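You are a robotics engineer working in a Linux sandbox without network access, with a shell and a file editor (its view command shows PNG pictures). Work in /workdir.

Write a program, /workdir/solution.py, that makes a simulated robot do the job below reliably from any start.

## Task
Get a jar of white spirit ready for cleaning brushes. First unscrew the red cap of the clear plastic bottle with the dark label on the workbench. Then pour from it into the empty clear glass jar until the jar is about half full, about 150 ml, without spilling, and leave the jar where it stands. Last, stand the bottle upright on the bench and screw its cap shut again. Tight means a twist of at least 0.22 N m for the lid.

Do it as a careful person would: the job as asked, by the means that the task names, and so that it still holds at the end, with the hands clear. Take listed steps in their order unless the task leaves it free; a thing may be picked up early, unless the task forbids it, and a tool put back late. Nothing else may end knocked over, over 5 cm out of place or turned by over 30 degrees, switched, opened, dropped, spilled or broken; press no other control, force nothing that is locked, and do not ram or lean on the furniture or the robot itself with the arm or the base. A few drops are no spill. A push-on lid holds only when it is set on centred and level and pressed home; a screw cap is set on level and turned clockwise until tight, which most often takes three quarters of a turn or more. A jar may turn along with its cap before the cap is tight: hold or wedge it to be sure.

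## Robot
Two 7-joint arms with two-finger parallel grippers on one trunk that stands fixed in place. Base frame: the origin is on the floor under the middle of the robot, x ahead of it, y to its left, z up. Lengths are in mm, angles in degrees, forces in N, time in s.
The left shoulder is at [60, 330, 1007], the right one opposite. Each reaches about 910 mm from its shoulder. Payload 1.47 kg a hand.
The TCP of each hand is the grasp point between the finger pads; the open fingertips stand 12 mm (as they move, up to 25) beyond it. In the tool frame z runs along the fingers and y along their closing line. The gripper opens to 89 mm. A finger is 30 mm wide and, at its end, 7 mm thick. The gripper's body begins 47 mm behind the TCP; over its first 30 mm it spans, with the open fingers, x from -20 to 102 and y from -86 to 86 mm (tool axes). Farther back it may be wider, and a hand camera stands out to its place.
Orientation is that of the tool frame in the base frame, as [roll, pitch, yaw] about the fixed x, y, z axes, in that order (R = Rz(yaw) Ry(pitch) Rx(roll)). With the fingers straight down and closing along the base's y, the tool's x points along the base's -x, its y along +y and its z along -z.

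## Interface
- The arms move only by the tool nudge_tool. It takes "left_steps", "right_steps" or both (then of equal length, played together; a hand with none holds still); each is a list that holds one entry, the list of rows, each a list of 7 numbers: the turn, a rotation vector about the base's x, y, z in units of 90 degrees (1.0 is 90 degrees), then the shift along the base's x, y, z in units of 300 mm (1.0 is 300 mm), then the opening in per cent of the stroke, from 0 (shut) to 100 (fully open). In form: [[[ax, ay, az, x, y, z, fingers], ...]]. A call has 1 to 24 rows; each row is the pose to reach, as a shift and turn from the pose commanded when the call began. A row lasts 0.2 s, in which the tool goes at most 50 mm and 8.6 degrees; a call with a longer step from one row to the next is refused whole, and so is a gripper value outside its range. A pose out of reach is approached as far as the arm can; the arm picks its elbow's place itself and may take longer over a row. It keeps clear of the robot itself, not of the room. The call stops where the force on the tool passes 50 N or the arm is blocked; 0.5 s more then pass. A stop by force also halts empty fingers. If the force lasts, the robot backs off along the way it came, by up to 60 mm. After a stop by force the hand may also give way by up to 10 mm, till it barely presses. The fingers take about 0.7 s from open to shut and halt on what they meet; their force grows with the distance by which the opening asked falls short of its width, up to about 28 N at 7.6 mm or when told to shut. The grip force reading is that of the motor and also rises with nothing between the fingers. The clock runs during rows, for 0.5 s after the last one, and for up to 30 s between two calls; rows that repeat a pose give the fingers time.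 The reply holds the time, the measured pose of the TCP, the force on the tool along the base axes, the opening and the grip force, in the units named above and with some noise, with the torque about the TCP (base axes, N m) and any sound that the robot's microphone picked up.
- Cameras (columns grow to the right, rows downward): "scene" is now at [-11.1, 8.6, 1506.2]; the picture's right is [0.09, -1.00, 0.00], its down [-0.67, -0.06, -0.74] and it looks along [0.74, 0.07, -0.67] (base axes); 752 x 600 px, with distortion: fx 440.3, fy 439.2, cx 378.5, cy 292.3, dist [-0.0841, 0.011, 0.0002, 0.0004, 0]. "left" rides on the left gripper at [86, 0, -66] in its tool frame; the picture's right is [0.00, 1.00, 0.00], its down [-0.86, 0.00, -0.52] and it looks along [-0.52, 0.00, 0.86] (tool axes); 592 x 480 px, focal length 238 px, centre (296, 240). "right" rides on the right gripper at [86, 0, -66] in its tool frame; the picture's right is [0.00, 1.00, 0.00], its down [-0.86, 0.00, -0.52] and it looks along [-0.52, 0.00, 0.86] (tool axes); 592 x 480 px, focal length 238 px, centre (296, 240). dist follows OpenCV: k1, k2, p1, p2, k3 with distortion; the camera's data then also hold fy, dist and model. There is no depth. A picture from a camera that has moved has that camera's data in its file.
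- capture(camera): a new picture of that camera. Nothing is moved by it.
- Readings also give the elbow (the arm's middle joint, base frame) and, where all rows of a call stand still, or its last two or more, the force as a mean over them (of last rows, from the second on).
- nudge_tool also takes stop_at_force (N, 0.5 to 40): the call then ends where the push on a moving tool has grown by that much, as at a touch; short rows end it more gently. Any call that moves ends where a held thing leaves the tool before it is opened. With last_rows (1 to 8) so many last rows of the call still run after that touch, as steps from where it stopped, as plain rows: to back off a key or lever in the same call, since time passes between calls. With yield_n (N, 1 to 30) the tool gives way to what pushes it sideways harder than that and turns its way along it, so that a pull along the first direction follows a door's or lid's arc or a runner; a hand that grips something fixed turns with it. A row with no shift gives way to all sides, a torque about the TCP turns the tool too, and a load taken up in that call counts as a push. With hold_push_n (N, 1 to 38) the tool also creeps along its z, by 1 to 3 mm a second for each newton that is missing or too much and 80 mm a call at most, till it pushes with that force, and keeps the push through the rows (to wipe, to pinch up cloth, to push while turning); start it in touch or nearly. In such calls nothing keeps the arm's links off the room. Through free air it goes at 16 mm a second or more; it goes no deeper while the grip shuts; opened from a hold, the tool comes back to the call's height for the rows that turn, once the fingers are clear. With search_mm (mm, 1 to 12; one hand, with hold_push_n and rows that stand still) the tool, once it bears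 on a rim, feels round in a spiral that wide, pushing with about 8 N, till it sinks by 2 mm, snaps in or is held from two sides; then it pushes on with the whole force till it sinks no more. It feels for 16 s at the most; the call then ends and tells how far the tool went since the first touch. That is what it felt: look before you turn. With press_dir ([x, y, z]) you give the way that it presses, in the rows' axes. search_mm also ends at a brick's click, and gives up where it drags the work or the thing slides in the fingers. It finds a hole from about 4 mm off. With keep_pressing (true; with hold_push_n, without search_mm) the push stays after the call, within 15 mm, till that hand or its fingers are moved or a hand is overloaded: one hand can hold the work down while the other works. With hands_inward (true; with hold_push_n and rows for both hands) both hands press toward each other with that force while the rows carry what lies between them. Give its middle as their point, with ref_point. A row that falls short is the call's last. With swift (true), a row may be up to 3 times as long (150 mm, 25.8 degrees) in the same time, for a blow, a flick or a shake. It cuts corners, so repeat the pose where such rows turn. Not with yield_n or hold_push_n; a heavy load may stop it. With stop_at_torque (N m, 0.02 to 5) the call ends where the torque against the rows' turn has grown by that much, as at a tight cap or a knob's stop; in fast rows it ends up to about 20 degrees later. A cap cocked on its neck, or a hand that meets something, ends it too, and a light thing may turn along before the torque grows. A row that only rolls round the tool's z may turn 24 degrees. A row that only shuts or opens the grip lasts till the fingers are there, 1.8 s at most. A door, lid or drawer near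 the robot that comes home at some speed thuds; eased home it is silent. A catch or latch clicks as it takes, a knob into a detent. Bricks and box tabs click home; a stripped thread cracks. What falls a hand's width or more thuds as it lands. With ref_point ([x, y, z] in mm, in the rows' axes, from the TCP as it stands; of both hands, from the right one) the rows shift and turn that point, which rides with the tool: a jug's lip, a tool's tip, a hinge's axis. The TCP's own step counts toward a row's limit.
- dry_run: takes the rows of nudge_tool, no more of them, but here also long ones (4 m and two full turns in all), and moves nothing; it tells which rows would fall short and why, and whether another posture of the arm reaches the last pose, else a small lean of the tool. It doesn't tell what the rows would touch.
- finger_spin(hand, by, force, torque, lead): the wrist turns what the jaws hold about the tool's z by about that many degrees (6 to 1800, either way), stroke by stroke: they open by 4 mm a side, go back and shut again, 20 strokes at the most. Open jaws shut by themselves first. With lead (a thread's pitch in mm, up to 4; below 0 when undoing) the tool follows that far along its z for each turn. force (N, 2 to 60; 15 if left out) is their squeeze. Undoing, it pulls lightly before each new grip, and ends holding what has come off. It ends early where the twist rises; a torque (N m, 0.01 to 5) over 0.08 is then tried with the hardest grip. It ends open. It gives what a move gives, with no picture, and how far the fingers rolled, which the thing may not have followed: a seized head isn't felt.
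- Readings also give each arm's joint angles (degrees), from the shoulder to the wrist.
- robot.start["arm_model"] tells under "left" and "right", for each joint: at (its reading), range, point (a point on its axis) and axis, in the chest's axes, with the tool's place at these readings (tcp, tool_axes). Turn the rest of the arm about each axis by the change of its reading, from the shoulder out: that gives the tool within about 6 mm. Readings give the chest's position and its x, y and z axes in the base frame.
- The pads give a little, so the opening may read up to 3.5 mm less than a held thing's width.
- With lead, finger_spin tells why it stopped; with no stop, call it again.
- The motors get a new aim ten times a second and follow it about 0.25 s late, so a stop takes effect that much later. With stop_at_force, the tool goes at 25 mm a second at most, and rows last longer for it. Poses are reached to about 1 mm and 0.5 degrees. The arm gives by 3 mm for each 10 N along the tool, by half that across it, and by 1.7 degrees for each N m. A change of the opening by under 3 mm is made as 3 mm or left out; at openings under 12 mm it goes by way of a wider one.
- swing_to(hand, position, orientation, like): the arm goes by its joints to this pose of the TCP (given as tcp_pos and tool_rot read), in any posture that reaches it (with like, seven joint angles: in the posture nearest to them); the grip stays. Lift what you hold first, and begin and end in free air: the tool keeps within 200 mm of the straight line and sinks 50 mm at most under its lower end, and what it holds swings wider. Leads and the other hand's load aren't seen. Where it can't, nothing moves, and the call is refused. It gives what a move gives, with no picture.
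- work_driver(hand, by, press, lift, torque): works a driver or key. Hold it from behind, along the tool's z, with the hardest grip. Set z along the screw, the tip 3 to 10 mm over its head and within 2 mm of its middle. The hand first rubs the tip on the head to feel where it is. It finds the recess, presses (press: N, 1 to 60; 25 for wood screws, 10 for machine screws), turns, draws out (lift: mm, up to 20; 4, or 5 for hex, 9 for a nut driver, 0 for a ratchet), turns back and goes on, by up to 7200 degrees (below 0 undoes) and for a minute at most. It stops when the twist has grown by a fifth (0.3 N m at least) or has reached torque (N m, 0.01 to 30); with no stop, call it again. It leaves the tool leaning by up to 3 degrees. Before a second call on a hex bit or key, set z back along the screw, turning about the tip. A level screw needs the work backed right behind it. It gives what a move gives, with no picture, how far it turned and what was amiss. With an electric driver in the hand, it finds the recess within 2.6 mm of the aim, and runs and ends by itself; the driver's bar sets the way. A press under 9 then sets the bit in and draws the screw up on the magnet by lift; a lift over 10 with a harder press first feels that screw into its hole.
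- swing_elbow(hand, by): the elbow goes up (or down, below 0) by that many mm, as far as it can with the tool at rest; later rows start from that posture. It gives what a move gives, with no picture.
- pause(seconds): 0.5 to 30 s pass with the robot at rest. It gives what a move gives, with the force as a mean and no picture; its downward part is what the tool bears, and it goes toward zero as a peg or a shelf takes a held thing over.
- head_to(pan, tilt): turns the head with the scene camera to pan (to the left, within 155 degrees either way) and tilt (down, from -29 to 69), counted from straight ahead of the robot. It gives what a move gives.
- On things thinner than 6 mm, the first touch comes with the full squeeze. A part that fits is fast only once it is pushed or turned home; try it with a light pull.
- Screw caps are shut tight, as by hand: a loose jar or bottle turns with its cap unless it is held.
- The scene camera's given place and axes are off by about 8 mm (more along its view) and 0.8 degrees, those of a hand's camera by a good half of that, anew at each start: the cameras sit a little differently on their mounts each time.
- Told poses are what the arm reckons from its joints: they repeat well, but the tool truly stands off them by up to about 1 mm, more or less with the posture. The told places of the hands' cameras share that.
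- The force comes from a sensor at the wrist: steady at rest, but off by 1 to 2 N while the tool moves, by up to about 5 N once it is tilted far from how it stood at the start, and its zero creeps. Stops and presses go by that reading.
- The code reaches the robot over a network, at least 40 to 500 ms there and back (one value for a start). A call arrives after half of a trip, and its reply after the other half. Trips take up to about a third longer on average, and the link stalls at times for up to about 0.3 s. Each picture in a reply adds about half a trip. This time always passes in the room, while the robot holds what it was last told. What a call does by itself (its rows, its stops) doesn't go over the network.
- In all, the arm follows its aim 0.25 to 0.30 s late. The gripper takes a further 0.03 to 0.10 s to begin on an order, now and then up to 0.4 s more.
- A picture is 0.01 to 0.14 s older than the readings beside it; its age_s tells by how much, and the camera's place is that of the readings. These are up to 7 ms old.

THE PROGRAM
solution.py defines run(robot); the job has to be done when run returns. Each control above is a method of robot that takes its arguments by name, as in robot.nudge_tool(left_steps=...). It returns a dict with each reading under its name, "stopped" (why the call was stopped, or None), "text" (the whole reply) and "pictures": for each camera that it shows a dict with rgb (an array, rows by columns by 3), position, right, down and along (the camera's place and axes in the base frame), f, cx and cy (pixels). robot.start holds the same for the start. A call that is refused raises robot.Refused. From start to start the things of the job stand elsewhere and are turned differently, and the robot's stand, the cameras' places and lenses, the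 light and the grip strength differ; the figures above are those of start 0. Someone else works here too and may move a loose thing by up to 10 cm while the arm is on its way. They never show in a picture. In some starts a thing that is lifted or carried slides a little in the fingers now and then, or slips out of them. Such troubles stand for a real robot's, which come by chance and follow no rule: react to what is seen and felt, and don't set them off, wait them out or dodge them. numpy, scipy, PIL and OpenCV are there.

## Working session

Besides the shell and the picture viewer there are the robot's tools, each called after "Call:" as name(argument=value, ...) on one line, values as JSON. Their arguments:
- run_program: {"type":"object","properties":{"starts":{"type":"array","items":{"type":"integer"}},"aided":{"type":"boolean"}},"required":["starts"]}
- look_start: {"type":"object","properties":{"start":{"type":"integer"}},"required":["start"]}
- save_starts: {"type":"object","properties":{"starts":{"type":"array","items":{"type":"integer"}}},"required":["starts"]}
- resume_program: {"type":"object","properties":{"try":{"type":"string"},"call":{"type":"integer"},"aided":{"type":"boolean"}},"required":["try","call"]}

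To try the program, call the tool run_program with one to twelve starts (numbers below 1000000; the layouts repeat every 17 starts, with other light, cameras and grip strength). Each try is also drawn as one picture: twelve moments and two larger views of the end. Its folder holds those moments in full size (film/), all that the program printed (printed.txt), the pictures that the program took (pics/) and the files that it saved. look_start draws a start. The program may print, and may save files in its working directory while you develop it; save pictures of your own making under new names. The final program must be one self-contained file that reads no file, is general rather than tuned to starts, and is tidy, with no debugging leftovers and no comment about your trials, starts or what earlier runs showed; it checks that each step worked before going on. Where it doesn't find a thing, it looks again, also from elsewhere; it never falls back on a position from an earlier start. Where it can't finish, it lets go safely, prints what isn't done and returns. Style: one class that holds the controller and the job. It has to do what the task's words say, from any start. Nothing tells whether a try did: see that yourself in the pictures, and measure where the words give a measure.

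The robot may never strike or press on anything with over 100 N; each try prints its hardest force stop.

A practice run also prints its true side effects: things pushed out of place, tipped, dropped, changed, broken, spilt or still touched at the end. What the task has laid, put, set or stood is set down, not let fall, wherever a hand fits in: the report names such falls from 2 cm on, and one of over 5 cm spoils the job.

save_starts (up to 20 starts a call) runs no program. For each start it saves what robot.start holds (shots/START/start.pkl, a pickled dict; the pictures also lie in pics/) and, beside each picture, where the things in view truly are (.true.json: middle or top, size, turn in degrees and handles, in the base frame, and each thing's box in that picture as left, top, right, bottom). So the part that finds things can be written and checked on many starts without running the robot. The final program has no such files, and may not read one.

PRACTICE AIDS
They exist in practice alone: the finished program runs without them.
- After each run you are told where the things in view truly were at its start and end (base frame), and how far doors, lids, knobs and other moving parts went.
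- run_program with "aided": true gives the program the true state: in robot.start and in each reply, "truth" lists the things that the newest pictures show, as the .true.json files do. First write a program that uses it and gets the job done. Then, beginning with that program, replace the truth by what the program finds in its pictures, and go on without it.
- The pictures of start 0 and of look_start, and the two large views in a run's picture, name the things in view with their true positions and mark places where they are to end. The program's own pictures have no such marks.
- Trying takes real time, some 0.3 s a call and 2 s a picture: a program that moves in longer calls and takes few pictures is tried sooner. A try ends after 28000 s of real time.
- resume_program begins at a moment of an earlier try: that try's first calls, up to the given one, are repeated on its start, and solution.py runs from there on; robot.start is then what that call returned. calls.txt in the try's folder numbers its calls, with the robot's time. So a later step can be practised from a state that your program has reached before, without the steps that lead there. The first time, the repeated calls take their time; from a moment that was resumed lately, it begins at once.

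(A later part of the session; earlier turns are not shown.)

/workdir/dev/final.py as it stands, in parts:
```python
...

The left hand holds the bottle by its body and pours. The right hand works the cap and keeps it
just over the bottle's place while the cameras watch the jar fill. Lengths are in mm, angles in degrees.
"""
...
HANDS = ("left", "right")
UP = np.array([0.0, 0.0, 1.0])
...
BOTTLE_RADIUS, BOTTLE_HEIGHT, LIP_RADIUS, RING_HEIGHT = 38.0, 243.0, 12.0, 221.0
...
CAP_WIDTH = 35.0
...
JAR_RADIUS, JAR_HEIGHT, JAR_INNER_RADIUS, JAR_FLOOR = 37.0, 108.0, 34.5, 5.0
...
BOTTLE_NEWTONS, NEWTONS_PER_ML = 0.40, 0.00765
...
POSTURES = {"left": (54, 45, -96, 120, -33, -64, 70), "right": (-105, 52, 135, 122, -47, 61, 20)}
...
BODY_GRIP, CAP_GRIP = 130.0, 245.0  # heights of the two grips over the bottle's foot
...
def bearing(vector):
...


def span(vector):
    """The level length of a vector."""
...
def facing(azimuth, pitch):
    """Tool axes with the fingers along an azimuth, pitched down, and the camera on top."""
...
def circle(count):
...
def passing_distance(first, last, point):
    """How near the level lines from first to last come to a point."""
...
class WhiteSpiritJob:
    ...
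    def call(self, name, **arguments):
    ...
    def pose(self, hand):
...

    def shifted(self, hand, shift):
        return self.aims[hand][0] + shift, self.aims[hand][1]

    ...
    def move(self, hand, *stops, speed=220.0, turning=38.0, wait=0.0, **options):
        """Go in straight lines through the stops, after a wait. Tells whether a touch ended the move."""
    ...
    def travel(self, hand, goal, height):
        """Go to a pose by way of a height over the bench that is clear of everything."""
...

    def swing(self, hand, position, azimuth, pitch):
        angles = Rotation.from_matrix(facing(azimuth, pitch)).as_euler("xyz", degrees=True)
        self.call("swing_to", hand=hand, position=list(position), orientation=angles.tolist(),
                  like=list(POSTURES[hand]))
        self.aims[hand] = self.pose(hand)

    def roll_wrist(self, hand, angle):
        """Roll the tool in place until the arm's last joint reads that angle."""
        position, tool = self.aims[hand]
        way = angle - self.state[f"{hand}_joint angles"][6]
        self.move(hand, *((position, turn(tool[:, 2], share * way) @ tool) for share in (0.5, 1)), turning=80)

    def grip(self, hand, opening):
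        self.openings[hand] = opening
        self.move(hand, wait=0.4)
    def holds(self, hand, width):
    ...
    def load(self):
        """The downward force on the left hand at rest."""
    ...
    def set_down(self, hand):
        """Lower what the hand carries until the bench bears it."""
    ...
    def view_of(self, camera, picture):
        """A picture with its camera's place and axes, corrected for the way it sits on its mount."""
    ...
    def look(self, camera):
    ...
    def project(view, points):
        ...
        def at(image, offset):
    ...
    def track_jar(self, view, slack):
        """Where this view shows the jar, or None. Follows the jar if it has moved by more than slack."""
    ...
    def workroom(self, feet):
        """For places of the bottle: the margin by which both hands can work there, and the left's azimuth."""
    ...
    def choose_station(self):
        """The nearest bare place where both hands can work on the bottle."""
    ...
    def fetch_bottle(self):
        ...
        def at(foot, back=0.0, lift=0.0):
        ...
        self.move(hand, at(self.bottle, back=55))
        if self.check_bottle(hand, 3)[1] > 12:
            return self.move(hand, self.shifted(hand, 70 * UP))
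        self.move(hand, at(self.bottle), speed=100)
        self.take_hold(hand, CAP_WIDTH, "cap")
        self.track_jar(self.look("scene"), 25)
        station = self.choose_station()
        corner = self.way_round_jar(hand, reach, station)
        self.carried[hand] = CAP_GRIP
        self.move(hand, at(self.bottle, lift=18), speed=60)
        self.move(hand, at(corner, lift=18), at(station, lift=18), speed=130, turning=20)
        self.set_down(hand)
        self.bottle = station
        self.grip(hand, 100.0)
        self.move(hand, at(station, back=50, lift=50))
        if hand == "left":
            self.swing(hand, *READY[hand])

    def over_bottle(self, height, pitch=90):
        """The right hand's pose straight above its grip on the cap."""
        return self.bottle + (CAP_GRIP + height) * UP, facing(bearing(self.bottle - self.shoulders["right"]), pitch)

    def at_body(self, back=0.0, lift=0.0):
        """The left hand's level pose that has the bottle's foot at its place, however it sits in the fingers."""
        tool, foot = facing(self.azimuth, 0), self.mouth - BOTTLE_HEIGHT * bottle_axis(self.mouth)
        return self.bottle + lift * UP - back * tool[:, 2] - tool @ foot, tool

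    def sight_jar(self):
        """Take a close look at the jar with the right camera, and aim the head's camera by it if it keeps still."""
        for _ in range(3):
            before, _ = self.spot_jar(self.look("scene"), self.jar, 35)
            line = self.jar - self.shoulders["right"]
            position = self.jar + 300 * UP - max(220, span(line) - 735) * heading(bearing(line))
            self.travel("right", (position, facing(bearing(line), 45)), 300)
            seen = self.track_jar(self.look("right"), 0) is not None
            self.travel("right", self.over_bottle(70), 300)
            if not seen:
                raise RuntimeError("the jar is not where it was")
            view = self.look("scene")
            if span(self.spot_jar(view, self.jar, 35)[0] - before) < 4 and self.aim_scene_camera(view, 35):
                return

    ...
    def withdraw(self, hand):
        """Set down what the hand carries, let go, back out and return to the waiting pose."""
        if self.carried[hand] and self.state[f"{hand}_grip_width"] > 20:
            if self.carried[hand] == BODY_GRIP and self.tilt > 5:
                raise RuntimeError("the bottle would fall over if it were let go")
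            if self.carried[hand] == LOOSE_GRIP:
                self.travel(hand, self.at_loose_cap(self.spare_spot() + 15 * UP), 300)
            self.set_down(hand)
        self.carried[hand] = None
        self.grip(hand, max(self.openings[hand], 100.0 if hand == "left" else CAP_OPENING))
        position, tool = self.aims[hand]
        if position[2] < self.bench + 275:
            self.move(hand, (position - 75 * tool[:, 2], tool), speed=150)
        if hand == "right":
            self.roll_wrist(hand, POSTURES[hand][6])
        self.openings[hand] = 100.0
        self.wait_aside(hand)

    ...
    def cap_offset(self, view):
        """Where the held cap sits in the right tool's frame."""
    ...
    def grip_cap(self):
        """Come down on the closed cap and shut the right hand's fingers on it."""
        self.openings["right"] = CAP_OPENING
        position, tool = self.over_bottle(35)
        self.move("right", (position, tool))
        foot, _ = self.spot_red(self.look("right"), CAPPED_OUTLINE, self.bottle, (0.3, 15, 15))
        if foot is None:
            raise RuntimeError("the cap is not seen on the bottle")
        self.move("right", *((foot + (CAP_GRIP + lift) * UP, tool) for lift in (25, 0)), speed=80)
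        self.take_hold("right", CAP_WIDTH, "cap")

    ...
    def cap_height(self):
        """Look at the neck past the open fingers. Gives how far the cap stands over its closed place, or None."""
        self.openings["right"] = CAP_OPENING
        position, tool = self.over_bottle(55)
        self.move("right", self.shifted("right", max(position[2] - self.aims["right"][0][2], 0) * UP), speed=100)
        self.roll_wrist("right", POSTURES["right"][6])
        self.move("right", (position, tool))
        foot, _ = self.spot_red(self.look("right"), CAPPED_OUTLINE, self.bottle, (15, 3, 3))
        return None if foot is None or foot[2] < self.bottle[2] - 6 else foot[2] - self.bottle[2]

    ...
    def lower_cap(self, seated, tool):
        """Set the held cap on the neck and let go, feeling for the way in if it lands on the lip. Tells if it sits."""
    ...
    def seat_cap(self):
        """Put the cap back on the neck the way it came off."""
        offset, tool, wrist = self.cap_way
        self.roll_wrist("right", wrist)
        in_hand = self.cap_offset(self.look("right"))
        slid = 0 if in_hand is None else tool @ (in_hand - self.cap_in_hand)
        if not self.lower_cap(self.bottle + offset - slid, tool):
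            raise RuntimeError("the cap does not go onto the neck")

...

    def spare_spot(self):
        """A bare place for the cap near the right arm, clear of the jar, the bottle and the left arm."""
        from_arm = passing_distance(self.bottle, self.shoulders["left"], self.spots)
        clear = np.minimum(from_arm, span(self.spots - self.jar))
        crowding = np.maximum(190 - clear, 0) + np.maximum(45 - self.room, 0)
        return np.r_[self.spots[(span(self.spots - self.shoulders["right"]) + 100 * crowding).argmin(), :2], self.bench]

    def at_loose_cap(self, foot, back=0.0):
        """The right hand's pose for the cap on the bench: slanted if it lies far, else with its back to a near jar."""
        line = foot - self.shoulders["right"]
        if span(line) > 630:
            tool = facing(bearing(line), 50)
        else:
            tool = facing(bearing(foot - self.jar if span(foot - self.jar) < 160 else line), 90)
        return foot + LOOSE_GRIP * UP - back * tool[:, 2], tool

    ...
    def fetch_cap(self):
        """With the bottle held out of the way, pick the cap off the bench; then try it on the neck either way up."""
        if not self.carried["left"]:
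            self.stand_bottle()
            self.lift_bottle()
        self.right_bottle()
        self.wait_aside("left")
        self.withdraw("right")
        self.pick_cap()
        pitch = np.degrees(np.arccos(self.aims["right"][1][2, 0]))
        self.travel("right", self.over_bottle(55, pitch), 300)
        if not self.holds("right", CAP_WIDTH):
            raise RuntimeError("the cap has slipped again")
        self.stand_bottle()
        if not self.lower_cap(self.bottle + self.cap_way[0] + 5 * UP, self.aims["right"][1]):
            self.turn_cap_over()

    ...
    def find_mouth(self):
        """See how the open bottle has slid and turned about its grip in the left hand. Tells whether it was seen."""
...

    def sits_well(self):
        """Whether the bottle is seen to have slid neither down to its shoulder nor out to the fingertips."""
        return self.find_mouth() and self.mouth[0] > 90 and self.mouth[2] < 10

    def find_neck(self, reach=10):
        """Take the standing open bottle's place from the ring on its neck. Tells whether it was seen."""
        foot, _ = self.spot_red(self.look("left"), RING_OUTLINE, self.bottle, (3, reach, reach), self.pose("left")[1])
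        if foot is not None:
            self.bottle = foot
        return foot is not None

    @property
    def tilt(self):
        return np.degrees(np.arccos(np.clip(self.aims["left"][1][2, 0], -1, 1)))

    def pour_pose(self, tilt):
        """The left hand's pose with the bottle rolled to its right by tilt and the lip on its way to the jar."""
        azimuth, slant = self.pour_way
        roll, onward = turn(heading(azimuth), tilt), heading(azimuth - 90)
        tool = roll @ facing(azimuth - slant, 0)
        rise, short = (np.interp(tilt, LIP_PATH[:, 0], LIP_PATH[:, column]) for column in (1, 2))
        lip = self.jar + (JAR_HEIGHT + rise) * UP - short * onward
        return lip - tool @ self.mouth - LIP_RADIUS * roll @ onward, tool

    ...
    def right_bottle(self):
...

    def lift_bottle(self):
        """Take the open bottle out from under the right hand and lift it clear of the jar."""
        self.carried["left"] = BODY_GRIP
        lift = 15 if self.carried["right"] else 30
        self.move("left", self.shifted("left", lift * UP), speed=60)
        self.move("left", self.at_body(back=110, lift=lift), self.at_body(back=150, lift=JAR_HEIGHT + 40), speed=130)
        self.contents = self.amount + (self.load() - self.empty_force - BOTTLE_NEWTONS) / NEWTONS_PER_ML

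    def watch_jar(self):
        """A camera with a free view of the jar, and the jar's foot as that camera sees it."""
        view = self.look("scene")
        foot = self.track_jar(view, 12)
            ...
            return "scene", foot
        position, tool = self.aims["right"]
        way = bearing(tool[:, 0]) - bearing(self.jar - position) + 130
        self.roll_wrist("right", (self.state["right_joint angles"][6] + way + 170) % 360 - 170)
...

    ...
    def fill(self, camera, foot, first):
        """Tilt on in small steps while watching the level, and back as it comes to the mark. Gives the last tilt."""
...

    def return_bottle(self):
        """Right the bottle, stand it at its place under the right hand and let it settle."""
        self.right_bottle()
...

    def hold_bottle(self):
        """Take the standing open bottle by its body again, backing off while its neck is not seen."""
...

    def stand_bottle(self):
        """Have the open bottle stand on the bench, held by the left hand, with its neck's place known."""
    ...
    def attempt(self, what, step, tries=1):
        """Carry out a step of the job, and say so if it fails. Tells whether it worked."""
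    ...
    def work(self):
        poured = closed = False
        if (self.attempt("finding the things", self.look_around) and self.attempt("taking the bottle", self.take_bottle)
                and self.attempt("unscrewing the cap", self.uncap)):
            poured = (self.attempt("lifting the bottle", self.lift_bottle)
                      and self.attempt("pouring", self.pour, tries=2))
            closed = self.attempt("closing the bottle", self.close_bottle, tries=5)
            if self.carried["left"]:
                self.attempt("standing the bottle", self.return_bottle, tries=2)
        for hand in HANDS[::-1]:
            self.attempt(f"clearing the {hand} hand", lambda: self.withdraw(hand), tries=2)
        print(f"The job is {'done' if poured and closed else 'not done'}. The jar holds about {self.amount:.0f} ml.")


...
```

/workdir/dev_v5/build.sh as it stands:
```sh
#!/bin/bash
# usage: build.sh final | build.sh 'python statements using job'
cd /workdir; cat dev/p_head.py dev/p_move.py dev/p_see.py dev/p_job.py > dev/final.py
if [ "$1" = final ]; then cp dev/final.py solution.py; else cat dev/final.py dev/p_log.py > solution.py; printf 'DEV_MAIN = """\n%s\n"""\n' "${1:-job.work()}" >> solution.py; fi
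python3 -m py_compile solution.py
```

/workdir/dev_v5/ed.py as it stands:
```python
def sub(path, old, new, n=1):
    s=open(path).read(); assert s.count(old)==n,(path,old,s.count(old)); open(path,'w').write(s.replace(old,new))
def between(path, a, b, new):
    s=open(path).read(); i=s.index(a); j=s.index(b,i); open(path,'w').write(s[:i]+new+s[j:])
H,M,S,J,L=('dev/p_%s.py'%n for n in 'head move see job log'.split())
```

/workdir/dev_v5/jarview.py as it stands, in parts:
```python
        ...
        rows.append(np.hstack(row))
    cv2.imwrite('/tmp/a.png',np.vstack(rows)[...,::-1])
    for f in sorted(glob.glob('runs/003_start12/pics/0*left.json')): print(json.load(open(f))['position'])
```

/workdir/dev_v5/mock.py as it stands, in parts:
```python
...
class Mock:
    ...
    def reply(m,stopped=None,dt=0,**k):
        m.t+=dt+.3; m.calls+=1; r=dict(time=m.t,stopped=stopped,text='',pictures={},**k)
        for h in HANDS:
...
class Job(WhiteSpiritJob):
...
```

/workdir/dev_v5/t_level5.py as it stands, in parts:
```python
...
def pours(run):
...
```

```bash
cd /workdir && grep -H "Looking again\|Trying again\|Not done\|held thing left" runs/0{0,1,2}*/printed.txt | grep -v "^runs/026" | cut -c1-230 | head -40; echo; for r in runs/022_start204 runs/022_start208 runs/012_start17; do echo == $r; grep -A8 "way_round_jar" $r/printed.txt | cut -c1-200; done
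```

```text
runs/009_start0/printed.txt:Not done: closing the bottle, as the right hand's move ended early: out of reach.
runs/009_start11/printed.txt:Not done: pouring, as the right hand's move ended early: out of reach.
runs/009_start11/printed.txt:Not done: standing the bottle, as the right hand's move ended early: out of reach.
runs/009_start11/printed.txt:Not done: clearing the right hand, as the right hand's move ended early: out of reach.
runs/009_start15/printed.txt:Not done: pouring, as the right hand's move ended early: out of reach.
runs/009_start15/printed.txt:Not done: standing the bottle, as the right hand's move ended early: out of reach.
runs/009_start15/printed.txt:Not done: clearing the right hand, as the right hand's move ended early: out of reach.
runs/009_start16/printed.txt:#86 [15s] t=125.7 nudge_tool right p=[596.6, -460.8, 1110.5] F=[0.3, 0.2, -0.4] w=72.8/0.0 q=[-131, 17, 119, 114, 2, 43, -32] STOP: stopped in row 13 (right hand): the held thing left the tool {'heard'
runs/009_start16/printed.txt:Not done: standing the bottle, as the right hand's move ended early: stopped in row 13 (right hand): the held thing left the tool; the commanded pose is now the measured one.
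runs/009_start16/printed.txt:Not done: clearing the left hand, as the bench was not felt under the hand's load.
runs/009_start3/printed.txt:Not done: pouring, as the right hand's move ended early: out of reach.
runs/009_start3/printed.txt:Not done: standing the bottle, as the right hand's move ended early: out of reach.
runs/009_start3/printed.txt:Not done: clearing the right hand, as the right hand's move ended early: out of reach.
runs/009_start5/printed.txt:Not done: pouring, as the right hand's move ended early: out of reach.
runs/009_start5/printed.txt:Not done: standing the bottle, as the right hand's move ended early: out of reach.
runs/009_start5/printed.txt:Not done: clearing the right hand, as the right hand's move ended early: out of reach.
runs/009_start7/printed.txt:Not done: pouring, as the right hand's move ended early: out of reach.
runs/009_start7/printed.txt:Not done: standing the bottle, as the right hand's move ended early: out of reach.
runs/009_start7/printed.txt:Not done: clearing the right hand, as the right hand's move ended early: out of reach.
runs/009_start8/printed.txt:Not done: unscrewing the cap, as the open neck and the cap in the hand are not both seen.
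runs/009_start8/printed.txt:Not done: clearing the right hand, as the right hand's move ended early: out of reach.
runs/010_start5/printed.txt:#60 [5s] t=137.7 nudge_tool right p=[622.3, -120.9, 1081.3] F=[0.3, 0.2, 0.3] w=72.8/0.0 q=[-10, 38, 56, 58, -31, 97, -112] STOP: stopped in row 4 (right hand): the held thing left the tool {'heard': 't
runs/010_start5/printed.txt:Not done: pouring, as the right hand's move ended early: stopped in row 4 (right hand): the held thing left the tool; the commanded pose is now the measured one.
runs/010_start5/printed.txt:Not done: closing the bottle, as the cap does not go onto the neck.
runs/011_start19/printed.txt:Looking again, as the bottle is not where it was.
runs/011_start19/printed.txt:Looking again, as the bottle is not where it was.
runs/011_start19/printed.txt:Looking again, as the bottle is not where it was.
runs/011_start19/printed.txt:Looking again, as the bottle is not where it was.
runs/011_start19/printed.txt:Looking again, as the bottle is not where it was.
runs/011_start19/printed.txt:Looking again, as the bottle is not where it was.
runs/011_start19/printed.txt:Looking again, as the bottle is not where it was.
runs/011_start19/printed.txt:Looking again, as the bottle is not where it was.
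runs/011_start19/printed.txt:Not done: taking the bottle, as the bottle could not be taken.
runs/011_start30/printed.txt:Looking again, as the bottle is not where it was.
runs/012_start17/printed.txt:Not done: standing the bottle, as the bottle is not between the fingers.
runs/014_start17/printed.txt:Not done: fetching the cap, as the cap is not seen on the bench.
runs/014_start17/printed.txt:Not done: fetching the cap, as the cap is not seen on the bench.
runs/014_start17/printed.txt:Not done: fetching the cap, as the cap is not seen on the bench.
runs/014_start17/printed.txt:Trying again: closing the bottle, as the cap is lost.
runs/014_start17/printed.txt:Not done: fetching the cap, as the cap is not seen on the bench.

== runs/022_start204
    way_round_jar [ 650.  -230.   781.7]
#14 [2s] t=23.9 nudge_tool right p=[840.9, -271.8, 1044.3] F=[-0.2, 0.2, -4.0] w=88.8/34.1 q=[-34, 49, 60, 75, -67, 36, 34]
#15 [5s] t=26.4 nudge_tool right p=[650.4, -229.9, 1043.9] F=[0.0, 0.2, -3.8] w=88.8/34.1 q=[-81, 22, 92, 123, -62, 18, 45]
#16 [4s] t=28.9 nudge_tool right p=[650.6, -229.7, 1026.6] F=[-0.2, 0.1, -3.7] w=88.8/34.1 q=[-77, 20, 87, 124, -64, 15, 48] STOP: stopped in row 9 (right hand): the force on the tool changed by as mu
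#17 [3s] t=30.4 nudge_tool right p=[650.1, -229.5, 1026.5] F=[-0.21, 0.14, -0.74] w=88.8/88.8 q=[-77, 20, 87, 124, -64, 15, 48]
#18 [2s] t=32.5 nudge_tool right p=[614.5, -235.6, 1110.2] F=[-0.1, 0.3, -0.4] w=88.8/88.8 q=[-98, 31, 116, 124, -59, 31, 41]
#19 [3s] t=35.0 nudge_tool right p=[650.0, -229.8, 1096.4] F=[-0.1, -0.2, 0.3] w=88.8/88.8 q=[-23, 41, 65, 56, -37, 101, 17]
#20 [2s] t=35.0 capture right
    track_jar (array([647. ,  -2. , 781.7]), array([643.,  -3., 785.]))
== runs/022_start208
    way_round_jar [ 700.  -140.   781.6]
#14 [4s] t=32.4 nudge_tool right p=[815.2, 28.8, 1044.7] F=[0.4, 0.4, -3.3] w=88.7/34.1 q=[-2, 56, 51, 61, -67, 29, 33]
#15 [6s] t=35.9 nudge_tool right p=[639.6, -190.1, 1044.2] F=[0.0, 0.4, -3.0] w=88.7/34.1 q=[-81, 4, 88, 129, -52, -4, 45]
#16 [7s] t=38.8 nudge_tool right p=[640.5, -190.0, 1027.1] F=[0.2, 0.5, -1.9] w=88.7/34.1 q=[-36, 4, 40, 126, -71, -7, 64] STOP: stopped in row 10 (right hand): the force on the tool changed by as muc
#17 [2s] t=40.6 nudge_tool right p=[640.1, -189.7, 1027.1] F=[0.26, 0.3, -0.04] w=88.7/88.7 q=[-36, 4, 40, 126, -70, -7, 62]
#18 [3s] t=43.6 nudge_tool right p=[600.0, -199.8, 1105.7] F=[0.2, 0.3, 0.2] w=88.7/88.7 q=[24, -14, -12, 136, -14, 4, 11]
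#19 [4s] t=46.7 nudge_tool right p=[640.0, -190.2, 1096.2] F=[-0.4, -0.1, 0.1] w=88.7/88.3 q=[24, 29, -17, 57, 8, 95, -4]
#20 [1s] t=46.7 capture right
    track_jar (array([658. ,  14. , 781.6]), array([656. ,  10. , 784.1]))
== runs/012_start17
    way_round_jar [ 650.  -230.   782.2]
#14 [3s] t=26.6 nudge_tool right p=[840.2, -270.5, 1044.9] F=[1.3, -2.7, -5.2] w=88.9/34.6 q=[-34, 49, 60, 75, -67, 36, 35]
#15 [6s] t=29.1 nudge_tool right p=[649.8, -229.9, 1045.0] F=[1.1, -2.6, -4.9] w=88.9/34.6 q=[-81, 22, 93, 123, -63, 18, 46]
#16 [5s] t=31.7 nudge_tool right p=[649.9, -229.9, 1027.8] F=[1.1, -2.6, -4.5] w=88.9/34.6 q=[-78, 20, 87, 124, -64, 15, 49] STOP: stopped in row 9 (right hand): the force on the tool changed by as mu
#17 [5s] t=33.7 nudge_tool right p=[650.6, -229.8, 1027.5] F=[1.0, -2.61, -1.91] w=88.9/88.9 q=[-77, 20, 87, 124, -65, 14, 49]
#18 [3s] t=35.8 nudge_tool right p=[614.5, -236.1, 1110.4] F=[1.1, -2.6, -1.5] w=88.9/88.9 q=[-99, 31, 116, 124, -60, 31, 41]
#19 [4s] t=39.1 nudge_tool right p=[650.8, -230.8, 1097.1] F=[-0.2, 0.0, -0.1] w=88.9/88.9 q=[-23, 41, 65, 55, -38, 102, 17]
#20 [2s] t=39.1 capture right TRUE bottle=[650, -231, 901]/0 sh jar=[646, 0, 834]/0 lid=[650, -231, 1015]/0
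    track_jar (array([647. ,  -4. , 782.2]), array([645. ,  -6. , 785.5]))
```

```bash
cd /workdir && for r in runs/0{11,12,22,25}_*; do a=$(grep -A1 "way_round_jar" $r/printed.txt | grep nudge | sed 's/.*F=\(\[[^]]*\]\) w=\([^ ]*\).*/\1 \2/' | tr '\n' ' '); b=$(grep -B3 "choose_station" $r/printed.txt | grep nudge | tail -1 | sed 's/.*F=\(\[[^]]*\]\) w=\([^ ]*\).*/\1 \2/' | tr '\n' ' '); c=$(grep -A2 "way_round_jar" $r/printed.txt | grep nudge | tail -1| sed 's/.*F=\(\[[^]]*\]\) w=\([^ ]*\).*/\1 \2/' | tr '\n' ' '); [ -n "$a" ] && echo "$r before $b | lifted $a | carried $c"; done
```

```text
runs/011_start18 before [0.02, 0.04, -0.23] 88.8/34.0  | lifted [0.3, -0.2, -3.9] 88.8/34.0  | carried [0.5, 0.2, -3.4] 88.8/34.0 
runs/011_start20 before [0.24, 0.79, 0.22] 88.8/34.4  | lifted [0.3, 1.0, -3.2] 88.8/34.4  | carried [0.2, 0.9, -3.4] 88.8/34.4 
runs/011_start23 before [0.4, 0.37, 0.9] 88.7/34.1  | lifted [0.3, 0.3, -2.4] 88.7/34.1  | carried [0.3, 0.0, -2.8] 88.7/34.1 
runs/011_start27 before [0.75, 0.37, -0.09] 88.8/34.4  | lifted [0.7, 0.1, -3.5] 88.8/34.4  | carried [0.8, 0.1, -3.4] 88.8/34.4 
runs/011_start30 before [0.0, 0.53, 0.05] 88.9/34.3  | lifted [0.2, 0.7, -3.9] 88.9/34.3  | carried [0.2, 0.7, -3.4] 88.9/34.3 
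runs/011_start31 before [0.06, 0.28, 0.16] 88.9/34.6  | lifted [0.0, 0.0, -3.3] 88.9/34.6  | carried [0.3, 0.5, -3.4] 88.9/34.6 
runs/011_start5 before [-0.42, -0.27, 0.77] 88.7/34.3  | lifted [-0.1, 0.2, -3.3] 88.7/34.3  | carried [-0.4, 0.1, -3.1] 88.7/34.3 
runs/012_start17 before [1.03, -2.87, -1.51] 88.9/34.6  | lifted [1.3, -2.7, -5.2] 88.9/34.6  | carried [1.1, -2.6, -4.9] 88.9/34.6 
runs/012_start21 before [-0.24, -0.5, 0.34] 88.9/34.1  | lifted [-0.6, -0.2, -2.8] 88.9/34.1  | carried [0.1, -0.3, -3.2] 88.9/34.1 
runs/012_start22 before [-0.17, -1.2, -0.12] 88.8/34.4  | lifted [-0.5, -0.8, -3.4] 88.8/34.4  | carried [-0.4, -1.2, -3.9] 88.8/34.4 
runs/012_start24 before [-0.18, 0.22, 0.0] 88.8/34.4  | lifted [0.1, 0.1, -3.5] 88.8/34.4  | carried [0.3, 0.0, -3.6] 88.8/34.4 
runs/012_start28 before [0.03, 0.08, 0.02] 88.9/34.6  | lifted [-0.1, 0.0, -3.5] 88.9/34.6  | carried [0.1, 0.1, -3.5] 88.9/34.6 
runs/012_start32 before [0.04, 1.2, -0.87] 89.0/33.9  | lifted [0.0, 1.4, -4.3] 89.0/33.9  | carried [0.2, 1.5, -4.2] 89.0/33.9 
runs/012_start35 before [1.13, 0.0, 1.05] 88.9/33.8  | lifted [1.1, 0.0, -2.6] 88.9/33.8  | carried [1.2, 0.2, -2.6] 88.9/33.8 
runs/012_start36 before [0.41, 0.57, 0.06] 88.9/34.3  | lifted [0.4, 0.6, -3.5] 88.9/34.3  | carried [0.3, 0.5, -3.5] 88.9/34.3 
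runs/012_start37 before [-0.21, -0.14, 0.0] 88.8/34.4  | lifted [-0.1, 0.0, -3.9] 88.8/34.4  | carried [-0.3, -0.1, -3.5] 88.8/34.4 
runs/012_start40 before [-0.01, -0.11, 0.38] 88.7/34.0  | lifted [-0.5, 0.1, -2.9] 88.7/34.0  | carried [0.0, 0.2, -3.3] 88.7/34.0 
runs/022_start200 before [-0.23, 0.06, -0.35] 88.8/34.5  | lifted [-0.5, 0.2, -3.6] 88.8/34.5  | carried [-0.2, 0.1, -3.7] 88.8/34.5 
runs/022_start201 before [-1.37, 0.74, -0.63] 88.7/34.4  | lifted [-1.1, 1.0, -4.3] 88.7/34.4  | carried [-1.0, 1.1, -4.0] 88.7/34.4 
runs/022_start202 before [0.34, 1.07, 0.79] 88.8/33.9  | lifted [0.2, 0.5, -3.0] 88.8/33.9  | carried [-0.1, 0.7, -3.0] 88.8/33.9 
runs/022_start204 before [-0.2, 0.32, -0.41] 88.8/34.1  | lifted [-0.2, 0.2, -4.0] 88.8/34.1  | carried [0.0, 0.2, -3.8] 88.8/34.1 
runs/022_start205 before [3.6, -1.31, 0.41] 88.7/34.0  | lifted [3.8, -1.4, -3.1] 88.7/34.0  | carried [3.9, -1.1, -2.9] 88.7/34.0 
runs/022_start206 before [0.02, 0.28, 0.24] 88.7/34.4  | lifted [0.1, 0.7, -3.3] 88.7/34.4  | carried [0.2, 0.6, -3.2] 88.7/34.4 
runs/022_start207 before [-0.18, 0.27, 0.49] 88.8/34.4  | lifted [-0.1, 0.0, -3.3] 88.8/34.4  | carried [-0.3, 0.0, -3.1] 88.8/34.4 
runs/022_start208 before [0.58, 0.04, 0.43] 88.7/34.1  | lifted [0.4, 0.4, -3.3] 88.7/34.1  | carried [0.0, 0.4, -3.0] 88.7/34.1 
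runs/022_start209 before [-0.37, 0.08, 0.24] 88.8/34.4  | lifted [0.1, 0.3, -3.2] 88.8/34.4  | carried [-0.3, 0.8, -3.1] 88.8/34.4 
runs/022_start210 before [-1.29, 0.56, 0.36] 88.9/33.9  | lifted [-1.0, 0.0, -2.9] 88.9/33.9  | carried [-1.3, 0.1, -3.3] 88.9/33.9 
runs/022_start211 before [-0.22, 0.13, 0.11] 88.8/34.4  | lifted [-0.1, 0.0, -3.5] 88.8/34.4  | carried [-0.1, -0.1, -3.3] 88.8/34.4 
runs/025_start214 before [-0.89, -1.62, -1.13] 88.7/34.4  | lifted [-0.7, -1.8, -4.8] 88.7/34.4  | carried [-0.8, -1.8, -4.3] 88.7/34.4 
runs/025_start215 before [0.04, -1.01, 0.23] 88.8/34.4  | lifted [0.3, -0.9, -3.1] 88.8/34.4  | carried [0.2, -0.5, -2.9] 88.8/34.4 
runs/025_start217 before [0.12, 0.31, 0.19] 88.8/34.4  | lifted [0.3, 0.0, -3.7] 88.8/34.4  | carried [0.6, 0.4, -4.0] 88.8/34.4 
runs/025_start218 before [0.01, 0.28, -0.02] 88.9/34.3  | lifted [0.5, 0.0, -3.8] 88.9/34.3  | carried [0.3, 0.1, -3.8] 88.9/34.3 
runs/025_start219 before [0.25, 0.14, 0.08] 88.9/34.1  | lifted [0.5, 0.4, -3.5] 88.9/34.1  | carried [0.8, -0.2, -3.6] 88.9/34.1 
runs/025_start221 before [0.69, 1.62, 0.84] 88.8/34.0  | lifted [1.0, 1.6, -2.8] 88.8/34.0  | carried [0.7, 0.9, -3.2] 88.8/34.0 
runs/025_start225 before [0.2, 0.39, 0.77] 88.8/34.0  | lifted [0.3, 0.6, -2.7] 88.8/34.0  | carried [0.5, 0.4, -2.9] 88.8/33.6 
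runs/025_start227 before [-0.24, -0.26, 0.37] 88.8/33.9  | lifted [-0.4, 0.1, -2.8] 88.8/33.9  | carried [-0.2, 0.0, -3.2] 88.8/33.9 
```

```bash
cd /workdir && cp -r dev dev_v6 && cat > /tmp/e1.py <<'EOF'
import sys; sys.path.insert(0,'dev')
from ed import *
sub(H,'''The left hand holds the bottle by its body and pours. The right hand works the cap and keeps it
just over the bottle's place while the cameras watch the jar fill. Lengths are in mm, angles in degrees.''',
'''The left hand holds the bottle by its body and pours, while a camera watches the jar fill.
The right hand works the cap and keeps it meanwhile. Lengths are in mm, angles in degrees.''')
between(M,'    def swing(','    def roll_wrist(','''    def swing(self, hand, position, azimuth, pitch):
        """Take the hand to a pose in its working posture. Where no way is found, unwind the wrist and ask again."""
        angles = Rotation.from_matrix(facing(azimuth, pitch)).as_euler("xyz", degrees=True)
        for _ in range(8):
            try:
                self.call("swing_to", hand=hand, position=list(position), orientation=angles.tolist(),
                          like=list(POSTURES[hand]))
                self.aims[hand] = self.pose(hand)
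                return
            except self.robot.Refused:
                self.roll_wrist(hand, 0.85 * self.state[f"{hand}_joint angles"][6])
        raise RuntimeError(f"the {hand} arm finds no way to its working posture")

''')
sub(J,'''        self.carried[hand] = CAP_GRIP
        self.move(hand, at(self.bottle, lift=18), speed=60)
''','''        self.carried[hand], unloaded = CAP_GRIP, self.state[f"{hand}_contact_force"][2]
        self.move(hand, at(self.bottle, lift=18), speed=60)
        if self.state[f"{hand}_contact_force"][2] > unloaded - 1.5:
            raise RuntimeError("the bottle has not come off the bench")
''')
between(J,'    def over_bottle(','    def at_body(','''    def over(self, foot, height, pitch=90):
        """The right hand's pose straight above its grip on the cap, for a bottle with that foot."""
        return foot + (CAP_GRIP + height) * UP, facing(bearing(foot - self.shoulders["right"]), pitch)

    def hover(self, foot, pitch=90):
        """Bring the right hand over a place, higher than the bottle and with its wrist unwound."""
        position, tool = self.over(foot, 55, pitch)
        if position[2] > self.aims["right"][0][2] + 5:
            self.move("right", self.shifted("right", (position[2] - self.aims["right"][0][2]) * UP), speed=100)
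        if abs(self.state["right_joint angles"][6] - POSTURES["right"][6]) > 60:
            self.roll_wrist("right", POSTURES["right"][6])
        self.move("right", (position, tool), speed=150)

    def step_aside(self):
        """Have the right hand wait over bare bench, clear of the bottle, of its way to the jar and of the left arm."""
        ends = self.shoulders["left"], self.jar
        clear = np.minimum(*(passing_distance(self.bottle, end, self.spots) for end in ends))
        reach = span(self.spots - self.shoulders["right"])
        crowding = np.maximum(180 - clear, 0) + np.maximum(np.abs(reach - 510) - 105, 0) + np.maximum(45 - self.room, 0)
        best = (span(self.spots - self.bottle) - 2 * np.minimum(self.room, 130) + 100 * crowding).argmin()
        spot, pitch = np.r_[self.spots[best, :2], self.bench], 90 - self.lean("right")
        if np.linalg.norm(self.over(spot, 55)[0] - self.aims["right"][0]) > 25:
            self.hover(spot, pitch)

''')
sub(J,'90 - self.lean("right")','self.lean("right")')
sub(J,'self.over_bottle(70)','self.over(self.bottle, 70)',2)
sub(J,'self.over_bottle(35)','self.over(self.bottle, 35)')
sub(J,'''                self.travel(hand, self.at_loose_cap(self.spare_spot() + 15 * UP), 300)
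''','''                self.step_aside()
''')
sub(J,'''        position, tool = self.over_bottle(55)
        self.move("right", self.shifted("right", max(position[2] - self.aims["right"][0][2], 0) * UP), speed=100)
        self.roll_wrist("right", POSTURES["right"][6])
        self.move("right", (position, tool))
''','''        self.hover(self.bottle)
''')
between(J,'''        offset, tool, wrist = self.cap_way''','''            raise RuntimeError("the cap does not go onto the neck")''','''        offset, first_tool, wrist = self.cap_way
        self.hover(self.bottle)
        self.roll_wrist("right", np.clip(wrist, -150, 150))
        tool, in_hand = self.aims["right"][1], self.cap_offset(self.look("right"))
        slid = tool @ (self.cap_in_hand if in_hand is None else in_hand) - first_tool @ self.cap_in_hand
        if not self.lower_cap(self.bottle + offset - slid, tool):
''')
between(J,'    def spare_spot(','    def at_loose_cap(','')
between(J,'''        pitch = np.degrees(np.arccos(self.aims["right"][1][2, 0]))''','''        if not self.lower_cap(self.bottle + self.cap_way[0] + 5''','''        self.step_aside()
        if not self.holds("right", CAP_WIDTH):
            raise RuntimeError("the cap has slipped again")
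        self.stand_bottle()
        self.hover(self.bottle, self.lean("right"))
''')
between(J,'    def sits_well(','    def find_neck(','''    def sits_well(self, slack=np.inf):
        """Whether the bottle is seen to have slid less than slack, and neither to its shoulder nor the fingertips."""
        return self.find_mouth() and self.mouth[0] > max(self.fresh_mouth[0] - slack, 90) and self.mouth[2] < 10

''')
between(J,'    @property\n    def tilt(','    def pour_pose(','''    @property
    def tilt(self):
        return self.lean("left")

''')
sub(M,'''    def shifted(self''','''    def lean(self, hand):
        """How far the camera's side of the hand is turned away from straight up."""
        return np.degrees(np.arccos(np.clip(self.aims[hand][1][2, 0], -1, 1)))

    def shifted(self''')
between(J,'    def lift_bottle(','    def watch_jar(','''    def comes_along(self, rise, slack):
        """Raise the left hand. Tells whether the bottle has risen with it, but for so much slack."""
        stopped = self.move("left", self.shifted("left", rise * UP), speed=25, stop_at_force=15)
        return not stopped and self.sits_well(slack)

    def lift_bottle(self):
        """Lift the open bottle straight up, clear of the jar, and weigh it. Take it afresh if it slips on the way."""
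        self.step_aside()
        for slack in range(10, 30, 2):
            self.carried["left"] = BODY_GRIP
            if self.comes_along(35, slack) and self.comes_along(JAR_HEIGHT + 5, slack):
                self.contents = self.amount + (self.load() - self.empty_force - BOTTLE_NEWTONS) / NEWTONS_PER_ML
                return
            print("The bottle has slid in the fingers; taking it afresh.")
            self.release_bottle()
            self.hold_bottle()
        raise RuntimeError("the bottle keeps slipping in the fingers")

''')
sub(J,'''        position, tool = self.aims["right"]
        way = bearing(''','''        self.hover(self.bottle)
        position, tool = self.aims["right"]
        way = bearing(''')
between(J,'    def return_bottle(','    def hold_bottle(','''    def release_bottle(self):
        """Lower the bottle onto the bench, unless it has slipped down by itself, and let it settle."""
        if self.holds("left", 2 * BOTTLE_RADIUS):
            self.set_down("left")
        self.carried["left"], self.mouth = None, self.fresh_mouth
        self.grip("left", 100.0)

    def return_bottle(self):
        """Right the bottle and stand it at its place, or at a new one if the jar has come too near that."""
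        self.right_bottle()
        self.track_jar(self.look("scene"), 25)
        if self.workroom(self.bottle[None])[0][0] < -15:
            self.bottle = self.choose_station()
            self.azimuth = self.workroom(self.bottle[None])[1][0]
        self.step_aside()
        self.move("left", self.at_body(lift=JAR_HEIGHT + 45), speed=200, turning=25)
        self.find_mouth()
        self.move("left", self.at_body(lift=40), speed=100)
        self.release_bottle()

''')
between(J,'''        poured = closed = False''','''        print(f"The job is''','''        poured = closed = False
        found = self.attempt("finding the things", self.look_around)
        if found and self.attempt("taking the bottle", self.take_bottle) and self.attempt("uncapping", self.uncap):
            poured = (self.attempt("lifting the bottle", self.lift_bottle)
                      and self.attempt("pouring", self.pour, tries=2))
            closed = self.attempt("closing the bottle", self.close_bottle, tries=5)
            if self.carried["left"]:
                self.attempt("standing the bottle", self.return_bottle, tries=2)
        if found:
            for hand in HANDS[::-1]:
                self.attempt(f"clearing the {hand} hand", lambda: self.withdraw(hand), tries=2)
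''')
EOF
python3 /tmp/e1.py && dev/build.sh && grep -n "over_bottle\|spare_spot" dev/p_*.py dev/*.txt | cut -c1-120; awk 'length>120' dev/final.py; python3 dev/mock.py | cut -c1-200
```

```text
dev/flip.txt:13:job.move("right", job.over_bottle(70, pitch), job.over_bottle(24, pitch), speed=100); job.grip_loose_cap
dev/flip.txt:14:job.move("right", job.over_bottle(70, pitch), speed=100)
The job is done. The jar holds about 144 ml.
0 [ 841. -271.] J [646.   0.] W [ 650. -230.  780.] via [ 650. -230.  780.] az -38 jar 144 tight low 34 near 155 t 241 78 44
The job is done. The jar holds about 144 ml.
1 [780.  -5.] J [725. 244.] W [ 620. -120.  780.] via [ 620. -120.  780.] az -39 jar 144 tight low 34 near 180 t 242 78 44
The job is done. The jar holds about 144 ml.
2 [ 701. -103.] J [664. 284.] W [ 620. -120.  780.] via [ 620. -120.  780.] az -39 jar 144 tight low 34 near 314 t 240 78 44
The job is done. The jar holds about 144 ml.
3 [ 675. -343.] J [715. 193.] W [ 610. -270.  780.] via [ 610. -270.  780.] az -47 jar 144 tight low 34 near 400 t 242 78 44
The job is done. The jar holds about 144 ml.
4 [817.  28.] J [658.  14.] W [ 650. -230.  780.] via [ 650. -230.  780.] az -44 jar 144 tight low 34 near 51 t 242 78 44
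The job is done. The jar holds about 144 ml.
5 [639.  54.] J [547. 304.] W [ 620. -120.  780.] via [ 620. -120.  780.] az -39 jar 144 tight low 34 near 191 t 242 78 44
The job is done. The jar holds about 144 ml.
6 [812.   2.] J [671. 130.] W [ 630. -150.  780.] via [ 630. -150.  780.] az -40 jar 144 tight low 34 near 114 t 241 78 44
The job is done. The jar holds about 144 ml.
7 [731.  24.] J [778. 324.] W [ 620. -120.  780.] via [ 620. -120.  780.] az -39 jar 144 tight low 34 near 229 t 243 78 44
The job is done. The jar holds about 144 ml.
8 [ 593. -193.] J [765. 191.] W [ 593. -193.  780.] via None az -44 jar 144 tight low 34 near 346 t 226 69 41
The job is done. The jar holds about 144 ml.
9 [ 643. -203.] J [596.  41.] W [ 643. -203.  780.] via None az -30 jar 144 tight low 34 near 173 t 224 69 41
The job is done. The jar holds about 144 ml.
10 [755. -96.] J [624. 236.] W [ 650. -220.  780.] via [ 650. -220.  780.] az -43 jar 144 tight low 34 near 282 t 243 78 44
The job is done. The jar holds about 144 ml.
11 [ 614. -298.] J [709.  26.] W [ 614. -298.  780.] via None az -49 jar 144 tight low 34 near 263 t 226 69 41
The job is done. The jar holds about 144 ml.
12 [ 587. -164.] J [641. 259.] W [ 587. -164.  780.] via None az -43 jar 144 tight low 34 near 351 t 225 69 41
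The job is done. The jar holds about 144 ml.
13 [ 689. -144.] J [746. 174.] W [ 630. -150.  780.] via [ 630. -150.  780.] az -40 jar 144 tight low 34 near 248 t 239 78 44
The job is done. The jar holds about 144 ml.
14 [ 596. -332.] J [726. 216.] W [ 570. -300.  780.] via [ 570. -300.  780.] az -51 jar 144 tight low 34 near 464 t 243 78 44
The job is done. The jar holds about 144 ml.
15 [ 680. -238.] J [552. -50.] W [ 570. -290.  780.] via [ 570. -290.  780.] az -39 jar 144 tight low 34 near 150 t 240 78 44
The job is done. The jar holds about 144 ml.
16 [ 655. -219.] J [621. -13.] W [ 655. -219.  780.] via None az -31 jar 144 tight low 34 near 134 t 224 69 41
[85.4, 86.4, 87.3, 88.3, 89.3, 89.7, 90.0, 90.5, 90.9, 91.2, 91.3, 91.3, 91.3, 91.4, 79.4]
```

```bash
cd /workdir && cat > /tmp/aside.py <<'EOF'
import sys; sys.argv=['x']; __name__='m'
exec(open('dev/mock.py').read())
import io,contextlib
tiles=[]
for i in range(17):
    m=Mock(i); j=Job(m); j.corner=None; spots=[]
    old=j.hover
    def hv(foot,pitch=90): spots.append(foot.copy()); old(foot,pitch)
    j.hover=hv
    with contextlib.redirect_stdout(io.StringIO()): j.work()
    s=spots[0]; k=span(j.spots-s).argmin()
    print(i,'station',m.B[:2],'aside',s[:2],'d',round(span(s-m.B)),'room',round(j.room[k]),'reach',round(span(s-j.shoulders['right'])),len(spots))
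    v=j.view_of('scene',m.start['pictures']['scene']); im=np.ascontiguousarray(v['rgb'][...,::-1]).copy()
    for p,c in ((m.B,(255,0,0)),(s,(0,0,255))):
        px=j.project(v,p+20*circle(20)).astype(np.int32); cv2.polylines(im,[px],True,c,2)
    tiles.append(cv2.resize(im[100:500,100:752],None,fx=.6,fy=.6))
while len(tiles)%4: tiles.append(tiles[0]*0)
cv2.imwrite('/tmp/a.png',np.vstack([np.hstack(tiles[k:k+4]) for k in range(0,len(tiles),4)]))
EOF
python3 /tmp/aside.py
```

```text
0 station [ 650. -230.] aside [ 670. -410.] d 181 room 115 reach 615 3
1 station [ 620. -120.] aside [ 650. -300.] d 182 room 130 reach 591 3
2 station [ 620. -120.] aside [ 660. -300.] d 184 room 135 reach 601 3
3 station [ 610. -270.] aside [ 600. -450.] d 180 room 125 reach 553 3
4 station [ 650. -230.] aside [ 670. -410.] d 181 room 100 reach 615 3
5 station [ 620. -120.] aside [ 620. -300.] d 180 room 155 reach 561 3
6 station [ 630. -150.] aside [ 670. -330.] d 184 room 115 reach 610 3
7 station [ 620. -120.] aside [ 660. -300.] d 184 room 137 reach 601 3
8 station [ 593. -193.] aside [ 660. -370.] d 189 room 129 reach 601 3
9 station [ 643. -203.] aside [ 650. -390.] d 187 room 130 reach 593 3
10 station [ 650. -220.] aside [ 670. -400.] d 181 room 100 reach 614 3
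11 station [ 614. -298.] aside [ 650. -480.] d 186 room 125 reach 609 3
12 station [ 587. -164.] aside [ 660. -330.] d 181 room 135 reach 600 3
13 station [ 630. -150.] aside [ 660. -330.] d 182 room 136 reach 600 3
14 station [ 570. -300.] aside [ 590. -480.] d 181 room 120 reach 551 3
15 station [ 570. -290.] aside [ 630. -460.] d 180 room 145 reach 585 3
16 station [ 655. -219.] aside [ 650. -400.] d 181 room 130 reach 594 3
```

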